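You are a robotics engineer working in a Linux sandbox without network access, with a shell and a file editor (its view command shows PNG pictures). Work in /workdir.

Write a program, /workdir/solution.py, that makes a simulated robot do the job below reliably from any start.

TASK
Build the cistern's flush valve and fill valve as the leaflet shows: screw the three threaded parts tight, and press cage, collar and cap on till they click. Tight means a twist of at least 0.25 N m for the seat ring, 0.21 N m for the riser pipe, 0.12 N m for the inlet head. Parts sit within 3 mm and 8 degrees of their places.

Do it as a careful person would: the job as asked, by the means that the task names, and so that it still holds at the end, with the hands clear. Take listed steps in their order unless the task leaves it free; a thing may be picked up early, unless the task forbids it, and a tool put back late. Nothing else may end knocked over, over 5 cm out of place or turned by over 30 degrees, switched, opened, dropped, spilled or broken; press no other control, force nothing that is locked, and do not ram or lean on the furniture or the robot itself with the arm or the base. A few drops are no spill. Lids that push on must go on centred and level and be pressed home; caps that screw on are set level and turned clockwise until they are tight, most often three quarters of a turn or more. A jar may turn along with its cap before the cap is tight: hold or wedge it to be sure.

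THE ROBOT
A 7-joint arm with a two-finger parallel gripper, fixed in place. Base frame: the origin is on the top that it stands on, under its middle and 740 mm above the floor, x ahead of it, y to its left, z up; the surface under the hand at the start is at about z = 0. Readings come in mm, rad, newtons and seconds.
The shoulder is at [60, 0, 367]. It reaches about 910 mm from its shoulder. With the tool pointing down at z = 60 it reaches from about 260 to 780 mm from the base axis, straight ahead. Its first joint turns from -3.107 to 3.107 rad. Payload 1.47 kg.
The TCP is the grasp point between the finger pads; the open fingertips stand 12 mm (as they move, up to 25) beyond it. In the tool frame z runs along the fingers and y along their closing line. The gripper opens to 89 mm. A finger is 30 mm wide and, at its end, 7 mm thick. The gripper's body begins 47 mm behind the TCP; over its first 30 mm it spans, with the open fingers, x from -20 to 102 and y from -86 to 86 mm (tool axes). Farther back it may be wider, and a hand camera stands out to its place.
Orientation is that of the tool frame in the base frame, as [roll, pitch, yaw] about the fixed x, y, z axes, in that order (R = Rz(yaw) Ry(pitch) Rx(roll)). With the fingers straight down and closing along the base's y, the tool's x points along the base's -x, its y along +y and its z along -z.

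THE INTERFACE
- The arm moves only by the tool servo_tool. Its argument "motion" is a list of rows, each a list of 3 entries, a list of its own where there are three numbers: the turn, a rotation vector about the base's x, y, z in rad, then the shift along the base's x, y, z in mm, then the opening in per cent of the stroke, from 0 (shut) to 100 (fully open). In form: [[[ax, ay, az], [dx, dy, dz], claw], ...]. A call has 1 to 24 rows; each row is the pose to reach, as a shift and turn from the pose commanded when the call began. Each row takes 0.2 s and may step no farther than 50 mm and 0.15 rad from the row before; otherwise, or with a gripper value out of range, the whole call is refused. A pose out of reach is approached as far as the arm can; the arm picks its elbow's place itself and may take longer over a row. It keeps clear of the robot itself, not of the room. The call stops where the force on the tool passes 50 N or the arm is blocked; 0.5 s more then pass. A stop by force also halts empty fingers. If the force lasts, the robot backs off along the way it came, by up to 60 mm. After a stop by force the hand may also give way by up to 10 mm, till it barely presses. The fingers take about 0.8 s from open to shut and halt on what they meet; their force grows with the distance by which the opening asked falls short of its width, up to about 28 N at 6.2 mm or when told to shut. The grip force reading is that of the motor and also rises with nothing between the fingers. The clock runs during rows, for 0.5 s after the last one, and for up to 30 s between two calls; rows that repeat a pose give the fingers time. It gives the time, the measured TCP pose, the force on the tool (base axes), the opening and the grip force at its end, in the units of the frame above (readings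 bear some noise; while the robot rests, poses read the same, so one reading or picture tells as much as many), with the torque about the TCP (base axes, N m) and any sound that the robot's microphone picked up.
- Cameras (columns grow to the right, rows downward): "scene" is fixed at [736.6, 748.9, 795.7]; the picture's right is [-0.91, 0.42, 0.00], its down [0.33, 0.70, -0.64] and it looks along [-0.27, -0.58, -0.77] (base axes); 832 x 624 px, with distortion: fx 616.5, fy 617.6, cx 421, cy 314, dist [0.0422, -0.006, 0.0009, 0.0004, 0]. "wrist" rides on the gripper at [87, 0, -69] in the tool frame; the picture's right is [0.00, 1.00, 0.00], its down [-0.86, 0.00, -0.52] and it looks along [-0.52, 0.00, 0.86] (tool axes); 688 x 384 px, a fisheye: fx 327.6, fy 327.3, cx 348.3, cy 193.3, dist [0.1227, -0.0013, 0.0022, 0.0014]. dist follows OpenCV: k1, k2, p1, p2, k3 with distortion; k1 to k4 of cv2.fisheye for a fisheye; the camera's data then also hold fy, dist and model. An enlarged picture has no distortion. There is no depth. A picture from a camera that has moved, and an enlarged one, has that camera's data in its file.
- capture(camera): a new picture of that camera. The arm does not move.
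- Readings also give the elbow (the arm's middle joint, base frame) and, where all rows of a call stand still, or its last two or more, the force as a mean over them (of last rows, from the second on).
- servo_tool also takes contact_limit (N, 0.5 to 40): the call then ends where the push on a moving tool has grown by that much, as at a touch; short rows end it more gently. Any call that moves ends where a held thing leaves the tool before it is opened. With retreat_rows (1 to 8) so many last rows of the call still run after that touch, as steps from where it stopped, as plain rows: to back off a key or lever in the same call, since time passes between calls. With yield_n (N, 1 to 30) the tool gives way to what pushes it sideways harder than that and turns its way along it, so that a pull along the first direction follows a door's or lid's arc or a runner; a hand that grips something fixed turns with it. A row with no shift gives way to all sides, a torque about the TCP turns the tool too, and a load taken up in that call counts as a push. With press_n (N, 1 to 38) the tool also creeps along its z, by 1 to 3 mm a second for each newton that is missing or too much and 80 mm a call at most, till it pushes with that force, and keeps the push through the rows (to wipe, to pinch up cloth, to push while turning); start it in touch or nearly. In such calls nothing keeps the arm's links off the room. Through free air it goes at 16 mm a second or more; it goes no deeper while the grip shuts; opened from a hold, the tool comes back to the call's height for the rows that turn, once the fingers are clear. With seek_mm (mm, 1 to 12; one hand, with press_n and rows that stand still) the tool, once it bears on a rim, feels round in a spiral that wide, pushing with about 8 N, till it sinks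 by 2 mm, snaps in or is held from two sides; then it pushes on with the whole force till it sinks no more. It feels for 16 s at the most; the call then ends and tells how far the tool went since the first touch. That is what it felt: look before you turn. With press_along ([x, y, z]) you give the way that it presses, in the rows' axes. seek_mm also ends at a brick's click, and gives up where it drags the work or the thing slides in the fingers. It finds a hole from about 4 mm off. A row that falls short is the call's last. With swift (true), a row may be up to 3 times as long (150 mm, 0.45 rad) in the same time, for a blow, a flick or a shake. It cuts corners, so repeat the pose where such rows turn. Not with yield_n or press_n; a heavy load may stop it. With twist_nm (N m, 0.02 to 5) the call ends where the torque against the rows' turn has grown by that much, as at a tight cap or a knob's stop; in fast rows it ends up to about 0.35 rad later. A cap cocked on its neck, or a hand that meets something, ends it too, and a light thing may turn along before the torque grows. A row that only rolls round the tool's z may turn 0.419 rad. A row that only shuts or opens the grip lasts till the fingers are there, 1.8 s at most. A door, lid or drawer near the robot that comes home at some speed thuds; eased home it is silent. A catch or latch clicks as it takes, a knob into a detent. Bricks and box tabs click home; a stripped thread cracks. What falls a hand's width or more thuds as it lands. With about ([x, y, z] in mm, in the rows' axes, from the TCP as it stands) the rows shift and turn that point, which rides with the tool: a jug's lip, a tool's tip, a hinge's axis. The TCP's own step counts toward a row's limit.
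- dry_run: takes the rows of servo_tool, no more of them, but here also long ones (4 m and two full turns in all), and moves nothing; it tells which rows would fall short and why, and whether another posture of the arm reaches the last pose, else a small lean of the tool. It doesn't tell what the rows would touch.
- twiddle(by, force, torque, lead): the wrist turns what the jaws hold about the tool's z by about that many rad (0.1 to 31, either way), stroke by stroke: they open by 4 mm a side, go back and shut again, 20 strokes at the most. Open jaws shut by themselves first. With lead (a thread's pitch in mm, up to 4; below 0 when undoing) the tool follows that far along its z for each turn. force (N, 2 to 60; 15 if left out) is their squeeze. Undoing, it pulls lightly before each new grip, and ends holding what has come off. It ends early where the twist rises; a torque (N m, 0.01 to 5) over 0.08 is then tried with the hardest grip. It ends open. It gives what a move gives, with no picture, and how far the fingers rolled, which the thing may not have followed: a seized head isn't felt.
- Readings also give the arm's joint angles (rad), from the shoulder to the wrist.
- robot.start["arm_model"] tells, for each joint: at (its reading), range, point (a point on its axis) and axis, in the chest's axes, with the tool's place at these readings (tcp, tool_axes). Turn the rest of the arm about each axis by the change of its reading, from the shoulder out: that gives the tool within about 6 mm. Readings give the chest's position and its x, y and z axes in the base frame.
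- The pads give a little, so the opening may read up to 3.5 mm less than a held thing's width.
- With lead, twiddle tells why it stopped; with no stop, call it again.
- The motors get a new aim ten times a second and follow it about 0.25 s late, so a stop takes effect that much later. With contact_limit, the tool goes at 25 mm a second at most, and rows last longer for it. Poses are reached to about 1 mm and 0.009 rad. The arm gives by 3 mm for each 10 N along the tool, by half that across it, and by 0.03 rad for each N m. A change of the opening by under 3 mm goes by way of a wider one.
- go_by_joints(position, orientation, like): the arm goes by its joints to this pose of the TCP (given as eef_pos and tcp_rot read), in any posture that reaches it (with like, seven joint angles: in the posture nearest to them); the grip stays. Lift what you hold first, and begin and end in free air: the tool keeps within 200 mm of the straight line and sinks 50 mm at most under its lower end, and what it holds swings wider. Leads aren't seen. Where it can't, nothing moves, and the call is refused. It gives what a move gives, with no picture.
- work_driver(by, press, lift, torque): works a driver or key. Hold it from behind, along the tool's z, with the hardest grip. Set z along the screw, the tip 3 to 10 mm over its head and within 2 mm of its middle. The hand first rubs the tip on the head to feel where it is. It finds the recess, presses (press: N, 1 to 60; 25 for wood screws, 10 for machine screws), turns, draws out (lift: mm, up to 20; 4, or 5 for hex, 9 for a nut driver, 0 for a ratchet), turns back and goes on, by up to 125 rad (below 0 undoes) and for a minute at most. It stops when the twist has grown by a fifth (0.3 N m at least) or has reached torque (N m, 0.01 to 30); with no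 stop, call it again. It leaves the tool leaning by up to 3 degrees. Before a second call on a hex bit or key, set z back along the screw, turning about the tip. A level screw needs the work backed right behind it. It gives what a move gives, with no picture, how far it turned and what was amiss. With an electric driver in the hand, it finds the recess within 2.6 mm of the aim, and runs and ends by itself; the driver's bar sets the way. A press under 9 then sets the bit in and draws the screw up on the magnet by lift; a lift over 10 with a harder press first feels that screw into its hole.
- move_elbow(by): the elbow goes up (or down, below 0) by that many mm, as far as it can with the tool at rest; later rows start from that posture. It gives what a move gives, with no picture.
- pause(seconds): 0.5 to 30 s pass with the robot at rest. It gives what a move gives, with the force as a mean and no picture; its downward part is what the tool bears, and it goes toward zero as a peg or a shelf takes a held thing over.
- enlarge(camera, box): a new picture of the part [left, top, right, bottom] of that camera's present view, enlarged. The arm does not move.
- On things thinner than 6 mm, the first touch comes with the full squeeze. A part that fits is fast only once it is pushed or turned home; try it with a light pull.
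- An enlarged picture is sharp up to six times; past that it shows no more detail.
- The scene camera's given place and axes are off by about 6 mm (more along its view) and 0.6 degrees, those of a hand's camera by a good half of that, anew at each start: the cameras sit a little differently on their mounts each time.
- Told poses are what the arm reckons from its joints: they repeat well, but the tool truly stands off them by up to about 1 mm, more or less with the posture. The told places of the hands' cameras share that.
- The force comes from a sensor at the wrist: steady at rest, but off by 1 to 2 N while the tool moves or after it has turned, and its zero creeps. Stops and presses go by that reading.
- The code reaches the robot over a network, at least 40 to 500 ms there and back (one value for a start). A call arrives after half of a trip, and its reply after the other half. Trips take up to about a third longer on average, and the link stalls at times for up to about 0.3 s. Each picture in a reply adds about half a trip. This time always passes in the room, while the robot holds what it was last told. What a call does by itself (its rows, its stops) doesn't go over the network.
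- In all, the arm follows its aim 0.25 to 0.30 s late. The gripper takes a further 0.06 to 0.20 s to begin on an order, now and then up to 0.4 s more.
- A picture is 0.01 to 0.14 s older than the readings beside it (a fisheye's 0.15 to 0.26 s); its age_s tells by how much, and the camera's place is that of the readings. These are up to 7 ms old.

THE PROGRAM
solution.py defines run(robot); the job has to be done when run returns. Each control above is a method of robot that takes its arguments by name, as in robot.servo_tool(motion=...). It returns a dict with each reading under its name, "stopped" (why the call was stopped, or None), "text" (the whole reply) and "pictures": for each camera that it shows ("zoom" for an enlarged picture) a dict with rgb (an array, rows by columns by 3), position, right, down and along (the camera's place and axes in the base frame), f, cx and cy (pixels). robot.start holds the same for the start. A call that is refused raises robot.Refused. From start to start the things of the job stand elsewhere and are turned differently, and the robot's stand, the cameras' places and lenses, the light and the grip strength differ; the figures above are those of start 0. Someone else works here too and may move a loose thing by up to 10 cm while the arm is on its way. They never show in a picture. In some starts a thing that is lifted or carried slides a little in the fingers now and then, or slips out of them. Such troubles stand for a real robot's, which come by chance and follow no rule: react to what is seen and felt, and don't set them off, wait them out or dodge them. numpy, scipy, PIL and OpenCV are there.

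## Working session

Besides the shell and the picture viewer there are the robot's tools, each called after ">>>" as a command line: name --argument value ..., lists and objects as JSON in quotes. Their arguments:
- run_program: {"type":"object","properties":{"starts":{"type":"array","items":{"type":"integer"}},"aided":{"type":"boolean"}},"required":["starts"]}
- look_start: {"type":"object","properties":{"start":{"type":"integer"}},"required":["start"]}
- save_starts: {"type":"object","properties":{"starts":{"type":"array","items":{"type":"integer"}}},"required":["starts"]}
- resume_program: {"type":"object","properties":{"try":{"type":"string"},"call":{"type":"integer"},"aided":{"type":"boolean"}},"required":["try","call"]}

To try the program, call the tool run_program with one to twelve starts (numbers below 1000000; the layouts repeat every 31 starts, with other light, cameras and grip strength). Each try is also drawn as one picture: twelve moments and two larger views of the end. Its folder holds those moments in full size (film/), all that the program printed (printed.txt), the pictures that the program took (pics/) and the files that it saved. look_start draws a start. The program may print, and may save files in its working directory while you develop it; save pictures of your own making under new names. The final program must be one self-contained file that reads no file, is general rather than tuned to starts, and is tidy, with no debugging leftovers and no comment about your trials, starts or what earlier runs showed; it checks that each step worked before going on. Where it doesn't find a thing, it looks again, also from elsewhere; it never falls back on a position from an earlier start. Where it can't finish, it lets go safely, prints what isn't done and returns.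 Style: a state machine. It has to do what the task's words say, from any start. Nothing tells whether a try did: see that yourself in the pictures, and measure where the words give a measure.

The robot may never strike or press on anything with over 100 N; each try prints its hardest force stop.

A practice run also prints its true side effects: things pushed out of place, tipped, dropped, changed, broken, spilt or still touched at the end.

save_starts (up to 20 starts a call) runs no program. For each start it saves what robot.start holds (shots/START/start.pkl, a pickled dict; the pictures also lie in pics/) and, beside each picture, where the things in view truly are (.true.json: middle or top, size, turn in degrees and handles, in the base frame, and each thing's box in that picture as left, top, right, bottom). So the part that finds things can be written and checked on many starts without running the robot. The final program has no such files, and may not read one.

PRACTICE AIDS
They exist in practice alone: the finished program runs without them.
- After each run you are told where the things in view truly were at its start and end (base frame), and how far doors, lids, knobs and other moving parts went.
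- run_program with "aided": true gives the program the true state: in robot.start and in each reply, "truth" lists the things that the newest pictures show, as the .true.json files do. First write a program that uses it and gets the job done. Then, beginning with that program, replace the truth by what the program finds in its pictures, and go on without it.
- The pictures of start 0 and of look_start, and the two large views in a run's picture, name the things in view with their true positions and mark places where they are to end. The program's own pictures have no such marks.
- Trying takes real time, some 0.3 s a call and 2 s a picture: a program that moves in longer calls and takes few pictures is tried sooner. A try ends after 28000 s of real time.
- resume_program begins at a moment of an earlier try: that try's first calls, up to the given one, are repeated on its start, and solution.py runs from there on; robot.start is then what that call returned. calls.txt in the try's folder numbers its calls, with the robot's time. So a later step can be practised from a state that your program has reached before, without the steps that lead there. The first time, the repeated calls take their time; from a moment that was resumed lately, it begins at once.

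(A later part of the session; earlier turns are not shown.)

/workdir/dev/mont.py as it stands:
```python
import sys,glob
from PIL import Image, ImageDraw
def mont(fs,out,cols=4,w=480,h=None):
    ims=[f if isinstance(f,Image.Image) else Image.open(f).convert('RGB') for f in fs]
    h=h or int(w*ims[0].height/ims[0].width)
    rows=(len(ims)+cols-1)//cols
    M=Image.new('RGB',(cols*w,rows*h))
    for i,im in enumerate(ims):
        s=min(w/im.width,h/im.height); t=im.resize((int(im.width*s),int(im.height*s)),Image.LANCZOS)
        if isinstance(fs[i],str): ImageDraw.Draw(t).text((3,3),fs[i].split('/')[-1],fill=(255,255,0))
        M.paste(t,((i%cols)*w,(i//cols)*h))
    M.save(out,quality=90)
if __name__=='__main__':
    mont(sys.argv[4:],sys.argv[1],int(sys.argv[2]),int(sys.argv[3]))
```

```bash
cd /workdir; sed -n '70,83p' runs/026_start84/log.txt | sed "s/| ft_force.*| joint angles/| j/; s/| joints allow[^|]*//; s/'last'.*->/->/" | cut -c1-330; echo;  sed -n '99,105p' runs/026_start84/log.txt | sed "s/| joint angles.*| joints allow[^|]*//; s/'last'.*->/->/" | cut -c1-400; echo; grep -B3 -A1 "out of reach" runs/026_start86/log.txt | sed "s/| ft_force.*| joint angles/| j/; s/| joints allow[^|]*//" | cut -c1-520; python3 dev/mont.py v/m.jpg 3 480 runs/026_start84/n030.jpg runs/026_start84/n032.jpg runs/026_start84/n033.jpg
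```

```text
70 dry_run {'rows': 23, -> every row is in reach
71 dry_run {'rows': 21, -> every row is in reach
72 servo_tool {'rows': 24, -> clock: 109.0 | eef_pos: [402.4, -310.1, 287.7] | tcp_rot: [3.13, 0.293, -0.687] | j: [-0.56, 0.246, -0.18, 1.819, 0.016, 1.372, -0.063] | elbow: [157.9, -73.1, 639.0] 
73 servo_tool {'rows': 18, -> clock: 113.4 | eef_pos: [29.3, -355.4, 187.7] | tcp_rot: [-3.136, 0.651, -1.569] | j: [-1.136, 0.412, -0.539, 2.014, 0.129, 1.426, -0.199] | elbow: [101.9, -154.9, 616.9] 
74 pause {'seconds': 0.5} -> clock: 114.6 | eef_pos: [29.4, -355.4, 188.0] | tcp_rot: [-3.136, 0.649, -1.569] | j: [-1.134, 0.41, -0.539, 2.016, 0.129, 1.424, -0.199] | elbow: [102.0, -155.0, 618.1]
75 capture {'camera': 'wrist'} -> 
76 dry_run {'rows': 8, -> every row is in reach
77 dry_run {'rows': 7, -> every row is in reach
78 servo_tool {'rows': 7, -> clock: 118.0 | eef_pos: [34.4, -293.8, 92.8] | tcp_rot: [-3.141, 0.651, -1.572] | j: [-1.119, 0.485, -0.503, 2.276, 0.202, 1.107, -0.23] | elbow: [115.2, -170.1, 605.0] 
79 pause {'seconds': 0.5} -> clock: 119.2 | eef_pos: [34.4, -293.7, 93.1] | tcp_rot: [-3.141, 0.649, -1.572] | j: [-1.119, 0.482, -0.504, 2.279, 0.201, 1.103, -0.23] | elbow: [113.8, -170.1, 605.0]
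80 capture {'camera': 'wrist'} -> 
81 enlarge {'camera': 'wrist', 'box': [266, 86, 415, 239]} -> 
82 pause {'seconds': 1.5} -> clock: 127.9 | eef_pos: [34.4, -293.7, 93.1] | tcp_rot: [-3.141, 0.649, -1.572] | j: [-1.119, 0.482, -0.504, 2.279, 0.201, 1.103, -0.23] | elbow: [113.8, -170.1, 605.0]
83 servo_tool {'contact_limit': 10, 'rows': 5, -> clock: 129.7 | eef_pos: [34.2, -293.4, 113.5] | tcp_rot: [-3.141, 0.649, -1.572] | j: [-1.103, 0.421, -0.527, 2.285, 0.169, 1.15, -0.211] | elbow: [109.0, -156.1, 615.9] 

99 enlarge {'camera': 'wrist', 'box': [263, 161, 434, 328]} -> 
100 dry_run {'rows': 2, -> every row is in reach
101 servo_tool {'rows': 4, -> clock: 153.0 | eef_pos: [669.3, 437.9, 38.6] | tcp_rot: [-3.138, -0.351, 0.625] | ft_force: [-1.3, -1.3, 1.4] | wrist_torque: [0.18, -0.15, -0.06] | opening: 72.8 | grasp_force: 0.0 
102 servo_tool {'contact_limit': 4, 'rows': 4, -> clock: 154.5 | eef_pos: [668.8, 437.8, 25.4] | tcp_rot: [-3.138, -0.351, 0.625] | ft_force: [0.1, 0.0, -0.1] | wrist_torque: [-0.01, 0.01, 0.01] | opening: 72.8 | grasp_force: 0.1 
103 servo_tool {'rows': 1, -> clock: 156.3 | eef_pos: [668.3, 439.0, 28.0] | tcp_rot: [-3.14, -0.353, 0.625] | ft_force: [-1.0, 0.6, 2.9] | mean force: [-0.5, -0.16, 1.93] | wrist_torque: [0.03, 0.05, 0.01] | opening: 0.0 | grasp_force: 20.0 
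104 servo_tool {'rows': 1, -> clock: 158.1 | eef_pos: [668.7, 438.0, 26.4] | tcp_rot: [-3.141, -0.349, 0.626] | ft_force: [-0.2, -0.1, -0.1] | mean force: [-0.38, 0.04, 1.44] | wrist_torque: [0.02, -0.03, 0.0] | opening: 73.1 | grasp_force: 0.0 
105 servo_tool {'rows': 5, -> clock: 159.8 | eef_pos: [668.5, 438.4, 69.4] | tcp_rot: [-3.14, -0.349, 0.625] | ft_force: [-0.2, -0.5, -0.3] | wrist_torque: [0.07, -0.05, 0.02] | opening: 73.1 | grasp_force: 0.0 

1 capture {'camera': 'scene'} -> 
2 enlarge {'camera': 'scene', 'box': [341, 218, 492, 369]} -> 
3 enlarge {'camera': 'scene', 'box': [393, 181, 544, 332]} -> 
4 move_elbow {'by': 200} -> clock: 8.5 | eef_pos: [462.7, -18.1, 304.2] | tcp_rot: [3.14, 0.0, 3.142] | j: [2.517, 0.23, -2.59, 2.316, 0.141, 1.026, 2.981] | elbow: [56.9, 36.1, 662.9] | out of reach, approached as far as the arm can: row 1
5 dry_run {'rows': 10, 'last': '([-0.001 -0.001 0.864], [-94.41 42.66 35.8], 100.00)'} -> every row is in reach
--
43 pause {'seconds': 0.5} -> clock: 88.3 | eef_pos: [449.7, 124.8, 105.0] | tcp_rot: [-3.14, 0.0, 1.867] | j: [2.585, -0.4, -2.344, 2.438, -0.623, 0.501, -1.105] | elbow: [204.9, -45.8, 623.1]
44 enlarge {'camera': 'wrist', 'box': [272, 125, 423, 279]} -> 
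45 enlarge {'camera': 'wrist', 'box': [114, 217, 239, 342]} -> 
46 move_elbow {'by': 200} -> clock: 90.5 | eef_pos: [449.8, 124.7, 105.2] | tcp_rot: [-3.14, 0.0, 1.867] | j: [2.733, -0.347, -2.48, 2.45, -0.489, 0.463, -1.201] | elbow: [200.1, -25.9, 628.1] | out of reach, approached as far as the arm can: row 1
47 dry_run {'rows': 20, 'last': '([-0 -0 -2.5], [-82.27 -81.51 -0.2], 100.00)'} -> every row is in reach
--
67 servo_tool {'rows': 4, 'last': '([-0.001 0.000 0.000], [7.03 1.17 35.1], 0.00)'} -> clock: 120.1 | eef_pos: [223.7, 25.4, 64.0] | tcp_rot: [-3.138, 0.197, 0.155] | j: [1.475, -0.565, -1.796, 3.002, -1.29, 0.665, 0.822] | elbow: [95.1, -171.1, 608.1] 
68 pause {'seconds': 0.5} -> clock: 121.3 | eef_pos: [224.1, 25.4, 63.9] | tcp_rot: [-3.136, 0.197, 0.155] | j: [1.477, -0.567, -1.799, 3.0, -1.29, 0.665, 0.824] | elbow: [95.1, -171.1, 608.1]
69 enlarge {'camera': 'wrist', 'box': [252, 160, 449, 351]} -> 
70 move_elbow {'by': 200} -> clock: 123.6 | eef_pos: [224.2, 25.8, 64.1] | tcp_rot: [-3.14, 0.199, 0.155] | j: [1.655, -0.157, -1.772, 3.072, -0.73, 0.307, 0.464] | elbow: [116.2, -50.9, 655.2] | out of reach, approached as far as the arm can: row 1
71 dry_run {'rows': 21, 'last': '([-0 -0 -1.34], [-46.3 -322.08 -0.81], 0.00)'} -> every row is in reach
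--
77 servo_tool {'rows': 1, 'last': '([0.000 0.000 0.000], [0.000 0.000 0.000], 63.96)'} -> clock: 138.9 | eef_pos: [177.7, -296.8, 28.8] | tcp_rot: [-3.136, 0.19, -1.195] | j: [0.794, -0.808, -2.183, 2.482, -1.173, 0.756, 0.815] | elbow: [-72.0, -196.1, 548.0] 
78 servo_tool {'rows': 5, 'last': '([0.000 0.000 0.000], [0 0 43.05], 63.96)'} -> clock: 140.7 | eef_pos: [177.6, -296.3, 71.7] | tcp_rot: [-3.136, 0.19, -1.197] | j: [0.658, -0.709, -2.004, 2.534, -1.021, 0.806, 0.728] | elbow: [-75.0, -165.2, 575.0] 
79 dry_run {'rows': 16, 'last': '([-0.11 -0.44 1.88], [444.62 782.72 -33.53], 63.96)'} -> every row is in reach
80 move_elbow {'by': 200} -> clock: 146.1 | eef_pos: [178.1, -296.8, 72.2] | tcp_rot: [-3.133, 0.197, -1.195] | j: [1.206, -0.337, -2.484, 2.592, -0.435, 0.524, 0.316] | elbow: [41.0, -138.9, 630.1] | out of reach, approached as far as the arm can: row 1
81 dry_run {'rows': 23, 'last': '([-0.12 -0.45 1.88], [444.31 783.23 56.89], 63.06)'} -> every row is in reach
82 servo_tool {'rows': 24, 'last': '([-0.141 -0.159 0.979], [407.67 183.92 196.89], 63.06)'} -> clock: 152.2 | eef_pos: [585.8, -112.5, 268.3] | tcp_rot: [3.142, -0.007, -0.215] | j: [1.998, -0.515, -2.053, 1.845, -0.513, 1.093, 0.353] | elbow: [170.9, -130.9, 610.1] 
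83 servo_tool {'rows': 22, 'last': '([0.049 -0.194 0.925], [36.61 598.93 -139.21], 63.06)'} -> clock: 155.8 | eef_pos: [664.0, 361.5, 269.4] | tcp_rot: [-3.142, -0.166, 0.541] | j: [3.063, -1.306, -1.58, 1.079, -1.407, 1.539, 0.468] | elbow: [346.1, 30.0, 444.2] | out of reach, approached as far as the arm can: row 14 (row 14: joint 1 at its end (1 is at the shoulder); short by 26.0 mm and 0.035 rad) 
84 pause {'seconds': 1.5} -> clock: 158.1 | eef_pos: [664.1, 360.8, 269.7] | tcp_rot: [3.14, -0.166, 0.541] | j: [3.061, -1.304, -1.583, 1.079, -1.405, 1.539, 0.468] | elbow: [346.1, 30.0, 444.2]
85 servo_tool {'contact_limit': 10, 'rows': 5, 'last': '([0.000 0.000 0.000], [0 0 20], 63.06)'} -> clock: 159.4 | eef_pos: [664.8, 358.3, 279.0] | tcp_rot: [3.14, -0.167, 0.539] | j: [3.063, -1.265, -1.618, 1.068, -1.356, 1.527, 0.456] | elbow: [343.0, 31.0, 453.1] | out of reach, approached as far as the arm can: row 3 (row 3: joint 1 at its end (1 is at the shoulder); short by 3.0 mm and 0.0 rad) 
86 dry_run {'rows': 12, 'last': '([0.021 -0.026 0.174], [-42.39 128.13 -240.68], 63.06)'} -> would fall short: row 1, 2, 3, 4, 5, 6, 7, 8, 9, 10, 11, 12 (row 1: joint 1 at its end (1 is at the shoulder); short by 15.0 mm and 0.017 rad; another posture of the arm reaches the last pose)
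--
96 dry_run {'rows': 15, 'last': '([0.146 -0.117 0.696], [-45.28 126.93 -239.86], 63.06)'} -> would fall short: row 1, 2, 3, 4, 5, 6, 7, 8, 9, 10, 11, 12, 13, 14, 15 (row 1: joint 1 at its end (1 is at the shoulder); short by 5.0 mm and 0.017 rad; another posture of the arm reaches the last pose)
97 dry_run {'rows': 12, 'last': '([0.160 -0.292 -0.086], [-46.75 124.68 -239.28], 63.06)'} -> would fall short: row 2, 3, 4, 5, 6, 7, 8, 9, 10, 11, 12 (row 2: joint 1 at its end (1 is at the shoulder); short by 13.0 mm and 0.035 rad; another posture of the arm reaches the last pose)
98 dry_run {'rows': 15, 'last': '([0.232 -0.243 0.432], [-46.44 124.32 -239.28], 63.06)'} -> every row is in reach
99 move_elbow {'by': 200} -> clock: 172.4 | eef_pos: [664.6, 358.5, 278.7] | tcp_rot: [3.14, -0.166, 0.541] | j: [3.065, -1.265, -1.618, 1.068, -1.356, 1.527, 0.456] | elbow: [343.0, 31.0, 453.1] | out of reach, approached as far as the arm can: row 1
100 dry_run {'rows': 13, 'last': '([0.233 -0.243 0.430], [-46.24 124.12 -147.67], 63.06)'} -> every row is in reach
--
102 pause {'seconds': 0.5} -> clock: 177.3 | eef_pos: [618.7, 483.2, 131.2] | tcp_rot: [-3.138, -0.499, 0.969] | j: [3.044, -1.548, -1.744, 1.353, -1.67, 0.93, 0.342] | elbow: [356.9, 22.9, 364.9]
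103 capture {'camera': 'wrist'} -> 
104 dry_run {'rows': 5, 'last': '([-0.001 -0.003 0.008], [-3.15 0.51 -90.98], 63.06)'} -> every row is in reach
105 move_elbow {'by': 200} -> clock: 180.1 | eef_pos: [618.7, 483.0, 131.2] | tcp_rot: [-3.138, -0.499, 0.969] | j: [3.054, -1.492, -1.813, 1.353, -1.602, 0.876, 0.346] | elbow: [355.9, 24.9, 378.2] | out of reach, approached as far as the arm can: row 1
106 servo_tool {'rows': 4, 'last': '([-0.001 -0.003 0.008], [-3.45 0.91 -52.17], 63.06)'} -> clock: 181.7 | eef_pos: [615.2, 484.2, 79.2] | tcp_rot: [-3.138, -0.508, 0.979] | j: [3.06, -1.628, -1.796, 1.321, -1.737, 0.853, 0.344] | elbow: [355.0, 27.1, 339.2] 
--
114 servo_tool {'rows': 4, 'last': '([0.000 -0.000 0.001], [-0.05 0.26 35.01], 0.00)'} -> clock: 191.8 | eef_pos: [615.8, 483.1, 74.0] | tcp_rot: [3.14, -0.498, 0.974] | j: [3.044, -1.78, -1.618, 1.319, -1.911, 0.998, 0.312] | elbow: [350.0, 24.0, 304.1] 
115 pause {'seconds': 0.5} -> clock: 193.0 | eef_pos: [615.9, 483.0, 73.8] | tcp_rot: [3.14, -0.498, 0.974] | j: [3.044, -1.78, -1.618, 1.319, -1.911, 0.998, 0.312] | elbow: [350.0, 24.0, 304.1]
116 enlarge {'camera': 'wrist', 'box': [262, 200, 437, 381]} -> 
117 servo_tool {'rows': 15, 'last': '([-0.414 0.280 0.000], [-163.2 -141.77 315.46], 0.00)'} -> clock: 199.1 | eef_pos: [615.4, 482.3, 337.4] | tcp_rot: [3.14, -0.498, 0.974] | j: [3.061, -1.248, -1.56, 1.276, -1.386, 1.19, 0.257] | elbow: [340.9, 30.1, 460.8] | out of reach, approached as far as the arm can: row 8 (row 8: joint 1 at its end (1 is at the shoulder); short by 33.0 mm and 0.0 rad) 
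118 go_by_joints {'position': [615.4, 482.3, 337.4], 'like': [0.7150700899803462, -0.3, 0, 2.3, 0, 1.2, -0.2585249347734204], 'orientation': [3.1399999999999997, -0.498, 0.974]} -> clock: 203.8 | eef_pos: [615.6, 481.9, 337.5] | tcp_rot: [-3.138, -0.501, 0.971] | j: [0.595, 0.6, 0.122, 1.365, 0.112, 0.702, -0.36] | elbow: [229.0, 121.9, 579.1]
--
144 servo_tool {'rows': 5, 'last': '([-0.001 -0.000 0.001], [-0.31 -26.67 34.97], 0.00)'} -> clock: 259.1 | eef_pos: [296.7, -201.8, 82.7] | tcp_rot: [3.14, 0.653, -1.58] | j: [-0.429, 0.48, -0.499, 2.327, 0.679, 1.089, 0.099] | elbow: [210.0, -95.8, 605.8] 
145 pause {'seconds': 0.5} -> clock: 260.3 | eef_pos: [296.8, -201.6, 82.7] | tcp_rot: [3.14, 0.653, -1.58] | j: [-0.428, 0.48, -0.499, 2.327, 0.677, 1.089, 0.099] | elbow: [210.0, -95.8, 605.8]
146 enlarge {'camera': 'wrist', 'box': [264, 160, 438, 333]} -> 
147 move_elbow {'by': 200} -> clock: 265.7 | eef_pos: [296.8, -201.5, 82.7] | tcp_rot: [3.14, 0.651, -1.579] | j: [-0.651, 0.436, -0.279, 2.339, 0.578, 1.03, 0.175] | elbow: [185.9, -113.9, 610.9] | out of reach, approached as far as the arm can: row 1
148 dry_run {'rows': 15, 'last': '([-1.37 -0.56 0.65], [69.15 -104.28 94.67], 0.00)'} -> every row is in reach
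```

View /workdir/v/m.jpg

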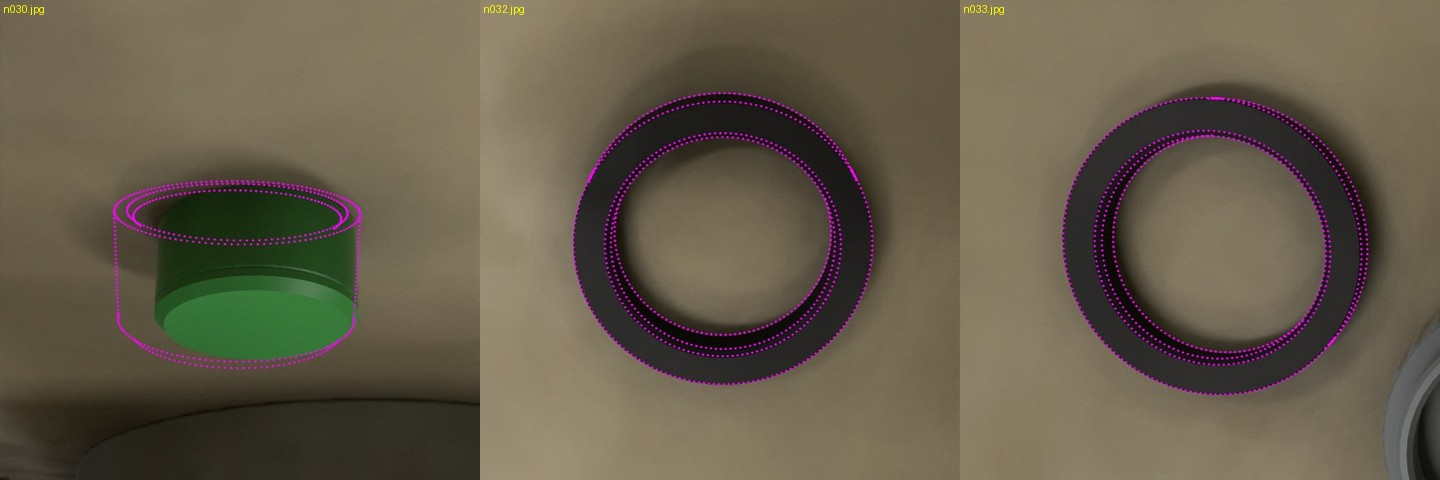

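```bash
cd /workdir; wc -l src/*.py; ls dev
```

```text
    64 src/00_head.py
   202 src/10_parts.py
   269 src/20_vision.py
    26 src/25_panels.py
   223 src/30_arm.py
    92 src/40_room.py
    65 src/50_eyes.py
    41 src/60_steps.py
   171 src/65_grips.py
   115 src/70_bench.py
   316 src/75_lookout.py
   503 src/80_job.py
  2087 total
core0.py
devnote.py
e1.py
e2.py
e3.py
e4.py
e5.py
e6.py
e7.py
e8.py
e9.py
ed.py
fix30.npy
h1.py
hdrop.py
lib.py
m1.py
m2.py
m3.py
m4.py
m5.py
m6.py
maps.pkl
meas.py
mkresume.py
mont.py
resume.py
smoke.py
src_old1
src_old2
stats.py
t1.py
t10.py
t2.py
t3.py
t4.py
t5.py
t6.py
t7.py
t8.py
t9.py
t_scan.py
```

```bash
cd /workdir; cat src/00_head.py src/10_parts.py
```

```text
"""Builds a cistern's flush valve and fill valve in the order of the leaflet.

Every part is a solid of revolution. It is found by its colour and its rims, measured again in the
fingers, set on its valve by touch, and looked at once more in its place. Units: mm, rad, N, N m.
"""
from collections import Counter
from dataclasses import dataclass, replace
from enum import Enum, auto
from functools import cache, cached_property, partial
from itertools import product

import cv2
import numpy as np
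from scipy.optimize import least_squares
from scipy.spatial.transform import Rotation

UP = np.array([0.0, 0.0, 1.0])
UPRIGHT = 0.15


def unit(v):
    return v / np.maximum(np.linalg.norm(v, axis=-1, keepdims=True), 1e-12)


def turn(vector):
    return Rotation.from_rotvec(vector).as_matrix()


def turn_between(a, b):
    """The shortest turn that takes direction a to direction b."""
    normal = np.cross(a, b)
    return turn(unit(normal) * np.arctan2(np.linalg.norm(normal), a @ b))


def angle_between(a, b):
    return float(np.arctan2(np.linalg.norm(np.cross(a, b)), a @ b))


def heading(angle):
    return np.array([np.cos(angle), np.sin(angle), 0.0])


def bearing(v):
    return float(np.arctan2(v[1], v[0]))


def wrap(angle):
    return (angle + np.pi) % (2 * np.pi) - np.pi


def level_distance(a, b):
    return float(np.hypot(a[0] - b[0], a[1] - b[1]))


def at_height(point, z):
    return np.array([point[0], point[1], z], float)


def frame_about(axis):
    """Three axes as columns, the last of them the given one."""
    first = unit(np.cross(UP if abs(axis[2]) < 0.7 else [0.0, 1.0, 0.0], axis))
    return np.column_stack([first, np.cross(axis, first), axis])


# ---------------------------------------------------------------------------------------- shapes

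class Shape:
    """A solid of revolution, given by the corners (radius, height) of its section."""

    def __init__(self, name, colour, section, reversible=False):
        self.name, self.colour, self.reversible = name, colour, reversible
        self.section = np.array(section, float)
        self.radius, self.height = self.section.max(0)
        self.size = float(np.hypot(2 * self.radius, self.height))
        corners = np.where(self.section == 0, [-1, 0], self.section) * 10 + [0, 5]
        cells = np.zeros((int(self.height * 10) + 12, int(self.radius * 10) + 12), np.uint8)
        cv2.fillPoly(cells, [corners.round().astype(np.int32)], 1)
        self.cells = cv2.erode(cells, np.ones((5, 5), np.uint8)).astype(bool)

    def sides(self):
        return zip(self.section, np.roll(self.section, -1, 0))

    def holds(self, points):
        """Which points, in the shape's own axes, lie inside its material."""
        row = np.clip(points[..., 2] * 10 + 5.5, 0, self.cells.shape[0] - 1)
        column = np.minimum(np.hypot(points[..., 0], points[..., 1]) * 10 + 0.5, self.cells.shape[1] - 1)
        return self.cells[row.astype(int), column.astype(int)]

    @cached_property
    def safe_lean(self):
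        """From this lean the shape surely tips back onto its foot."""
        rows, columns = np.nonzero(self.cells)
        foot_radius = self.section[self.section[:, 1] == 0, 0].max()
        return max(np.arctan2(foot_radius, np.average(rows - 5, weights=columns) / 10) - 0.35, 0.0)

    def depth_below_middle(self, axis):
        radii, heights = self.section.T
        return float((radii * np.hypot(axis[0], axis[1]) + (self.height / 2 - heights) * axis[2]).max())

    def lying_slopes(self):
        """How steeply the axis rises when the shape lies on one of the long sides of its hull."""
        hull = cv2.convexHull(self.section.astype(np.float32))[:, 0].astype(float)
        steps = np.roll(hull, -1, 0) - hull
        return [np.arctan2(dr, dz) for dr, dz in steps if dz > 0.3 * self.height]


@dataclass(eq=False)
class Thing:
    """A shape at a place: its middle, and the direction from its foot to its top."""
    shape: Shape
    middle: np.ndarray
    axis: np.ndarray
    quality: float = 0.0

    @staticmethod
    def standing(shape, point, foot_z=0.0):
        return Thing(shape, at_height(point, foot_z + shape.height / 2), UP)

    def point(self, height):
        return self.middle + self.axis * (height - self.shape.height / 2)

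    @property
    def foot(self):
        return self.point(0.0)

    @property
    def top(self):
        return self.point(self.shape.height)

    @property
    def lowest(self):
        return self.middle[2] - self.shape.depth_below_middle(self.axis)

    @property
    def highest(self):
        return self.middle[2] + self.shape.depth_below_middle(-self.axis)

    @property
    def lean(self):
        return angle_between(self.axis, UP)

    def settled(self):
        """The thing after it has been let go on the table."""
        if self.lean < self.shape.safe_lean + UPRIGHT:
            return Thing.standing(self.shape, self.foot)
        slope = min(self.shape.lying_slopes(), key=lambda angle: abs(np.sin(angle) - self.axis[2]))
        axis = np.cos(slope) * heading(bearing(self.axis)) + np.sin(slope) * UP
        return Thing(self.shape, at_height(self.middle, self.shape.depth_below_middle(axis)), axis)

    def moved(self, shift, rotation=np.eye(3)):
        return Thing(self.shape, rotation @ self.middle + shift, rotation @ self.axis, self.quality)

    def pivoted(self, rotation, pivot):
        return self.moved(pivot - rotation @ pivot, rotation)

    def revolve(self, radii, heights, angles):
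        local = np.stack(np.broadcast_arrays(radii * np.cos(angles), radii * np.sin(angles), heights), -1)
        return local.reshape(-1, 3) @ frame_about(self.axis).T + self.foot

    def hides(self, points, eye):
        frame = frame_about(self.axis)
        start, way = (points - self.foot) @ frame, unit(eye - points) @ frame
        skip = np.maximum(((self.middle - points) @ frame * way).sum(1) - self.shape.size / 2, 0.0)
        steps = skip[:, None] + np.arange(0.4, self.shape.size, max(0.6, self.shape.size / 120))
        return self.shape.holds(start[:, None] + way[:, None] * steps[..., None]).any(1)

    def edges(self, eye, spacing):
        """Points and tangents of the rims and flanks that can be seen from the eye."""
        local = (eye - self.foot) @ frame_about(self.axis)
        away = np.hypot(local[0], local[1])
        points, tangents = [], []
        for (r, z), (next_r, next_z) in self.shape.sides():
            if r == 0:
                continue
            rim = self.revolve(r, z, np.linspace(0, 2 * np.pi, int(2 * np.pi * r / spacing) + 4, False))
            points.append(rim)
            tangents.append(np.cross(self.axis, rim - self.foot) / r)
            if next_r == r and next_z - z > 2.5 and away > r:
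                grazing = bearing(local) + np.array([[-1], [1]]) * np.arccos(r / away)
                flank = self.revolve(r, np.arange(z + 0.5, next_z, 0.7 * spacing), grazing)
                points.append(flank)
                tangents.append(np.tile(self.axis, (len(flank), 1)))
        points, tangents = np.concatenate(points), np.concatenate(tangents)
        seen = ~self.hides(points, eye)
        return points[seen], tangents[seen]

    def distance(self, points):
        """From points to the outside of the thing, its bore counted as filled."""
        along = (points - self.foot) @ self.axis
        across = np.sqrt(np.maximum(((points - self.foot) ** 2).sum(-1) - along ** 2, 0.0))
        nearest = np.inf
        for (r, z), (next_r, next_z) in self.shape.sides():
            if next_z - z > 2.5:
                low = 0.0 if z < 2.5 else z
                high = self.shape.height if next_z > self.shape.height - 2.5 else next_z
                gaps = np.stack([across - max(r, next_r), np.maximum(low - along, along - high)], -1)
                nearest = np.minimum(nearest, signed_length(gaps))
        return nearest


@dataclass(eq=False)
class Block:
    """A box: its middle, its axes as columns and half of its size."""
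    middle: np.ndarray
    axes: np.ndarray
    half: tuple

    @property
    def highest(self):
        return self.middle[2] + np.abs(self.axes[2]) @ self.half

    def distance(self, points):
        return signed_length(np.abs((points - self.middle) @ self.axes) - self.half)

    def hides(self, points, eye):
        start, way = (points - self.middle) @ self.axes, (eye - points) @ self.axes + 1e-9
        one, other = (-np.array(self.half) - start) / way, (self.half - start) / way
        enter, leave = np.minimum(one, other).max(1), np.maximum(one, other).min(1)
        return (enter < leave) & (leave > 0) & (enter < 1)


def signed_length(gaps):
    return np.linalg.norm(np.maximum(gaps, 0.0), axis=-1) + np.minimum(gaps.max(-1), 0.0)


GASKET = Shape("outlet gasket", "black", [
    (22.5, 0), (28.5, 0), (28.5, 8), (22.5, 8), (21.5, 7), (21.5, 1)], reversible=True)
WASHER = Shape("inlet washer", "black", [
    (9.5, 0), (14.9, 0), (14.9, 8), (9.5, 8), (8.5, 7), (8.5, 1)], reversible=True)
SEAT = Shape("seat ring", "grey", [
    (22.4, 0), (27.8, 0), (27.8, 18), (24.4, 18), (24.4, 27.2), (23.6, 28), (22.4, 28), (21.4, 27),
    (21.4, 18), (13.4, 18), (13.4, 15), (21.4, 15), (21.4, 1)])
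RISER = Shape("riser pipe", "grey", [
    (9.3, 0), (15.2, 0), (15.2, 20.5), (10, 20.5), (10, 55), (15, 55), (15, 58), (10, 58), (10, 133),
    (9, 134), (7.2, 134), (6.2, 133), (6.2, 19), (8.3, 19), (8.3, 1)])
SEAL = Shape("flush seal", "red", [
    (13.5, 0), (20.5, 0), (20.5, 7), (13.5, 7), (12.5, 6), (12.5, 1)], reversible=True)
FILL_FLOAT = Shape("fill float", "blue", [
    (12.2, 0), (24, 0), (26, 2), (26, 42), (24, 44), (12.2, 44), (10.7, 42.5), (10.7, 1.5)], reversible=True)
TUBE = Shape("overflow tube", "white", [
    (9, 0), (10.8, 0), (12, 1.2), (12, 10), (19, 10), (19, 14), (12.5, 14), (12.5, 46), (16, 46),
    (16, 49), (12.5, 49), (12.5, 149), (11.5, 150), (9, 150)])
FILTER = Shape("inlet filter", "yellow", [
    (0, 0), (4.4, 0), (5.65, 1.25), (5.65, 20), (8.5, 20), (8.5, 28), (7.5, 29), (0, 29)])
FLUSH_FLOAT = Shape("flush float", "green", [
    (14.3, 0), (19.5, 0), (20.5, 1), (20.5, 25), (19.5, 26), (14.3, 26), (13.1, 24.8), (13.1, 1.2)],
    reversible=True)
HEAD = Shape("inlet head", "white", [
    (11.7, 0), (19, 0), (19, 28), (17, 28), (17, 36.2), (16.2, 37), (15.1, 37), (14.3, 36.2), (14.3, 28),
    (3.9, 28), (3.9, 25.5), (10.5, 25.5), (10.5, 1.2)])
CAGE = Shape("guide cage", "teal", [
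    (25.8, 0), (28, 0), (28, 91.5), (26.5, 93), (13.4, 93), (13.4, 90), (24.8, 88), (24.8, 1)])
DIAPHRAGM = Shape("diaphragm", "orange", [
    (0, 0), (12.9, 0), (13.7, 0.8), (13.7, 4.5), (6, 4.5), (6, 15), (5, 16), (0, 16)])
COLLAR = Shape("overflow collar", "blue", [
    (13.9, 0), (15.9, 0), (15.9, 15.8), (20, 15.8), (20, 28), (17, 28), (17, 16), (9.5, 16), (9.5, 10.5),
    (12.9, 10.5), (12.9, 1)])
CAP = Shape("head cap", "green", [
    (18.4, 0), (20.5, 0), (20.5, 19), (18.5, 21), (0, 21), (0, 17), (17.4, 17), (17.4, 1)])
OUTLET = Shape("outlet", "white", [(16.95, 0.7), (20.7, 0.7), (20.7, 20.6), (19.7, 21.5), (16.95, 21.5)])
INLET = Shape("inlet", "yellow", [(4.2, 0.7), (7.9, 0.7), (7.9, 22), (6.75, 23.4), (4.2, 23.4)])
PARTS = [GASKET, WASHER, SEAT, RISER, SEAL, FILL_FLOAT, TUBE, FILTER, FLUSH_FLOAT, HEAD, CAGE, DIAPHRAGM, COLLAR, CAP]
FLOOR_Z = 30.0
PEG_BLOCK_Z = 14.0
```

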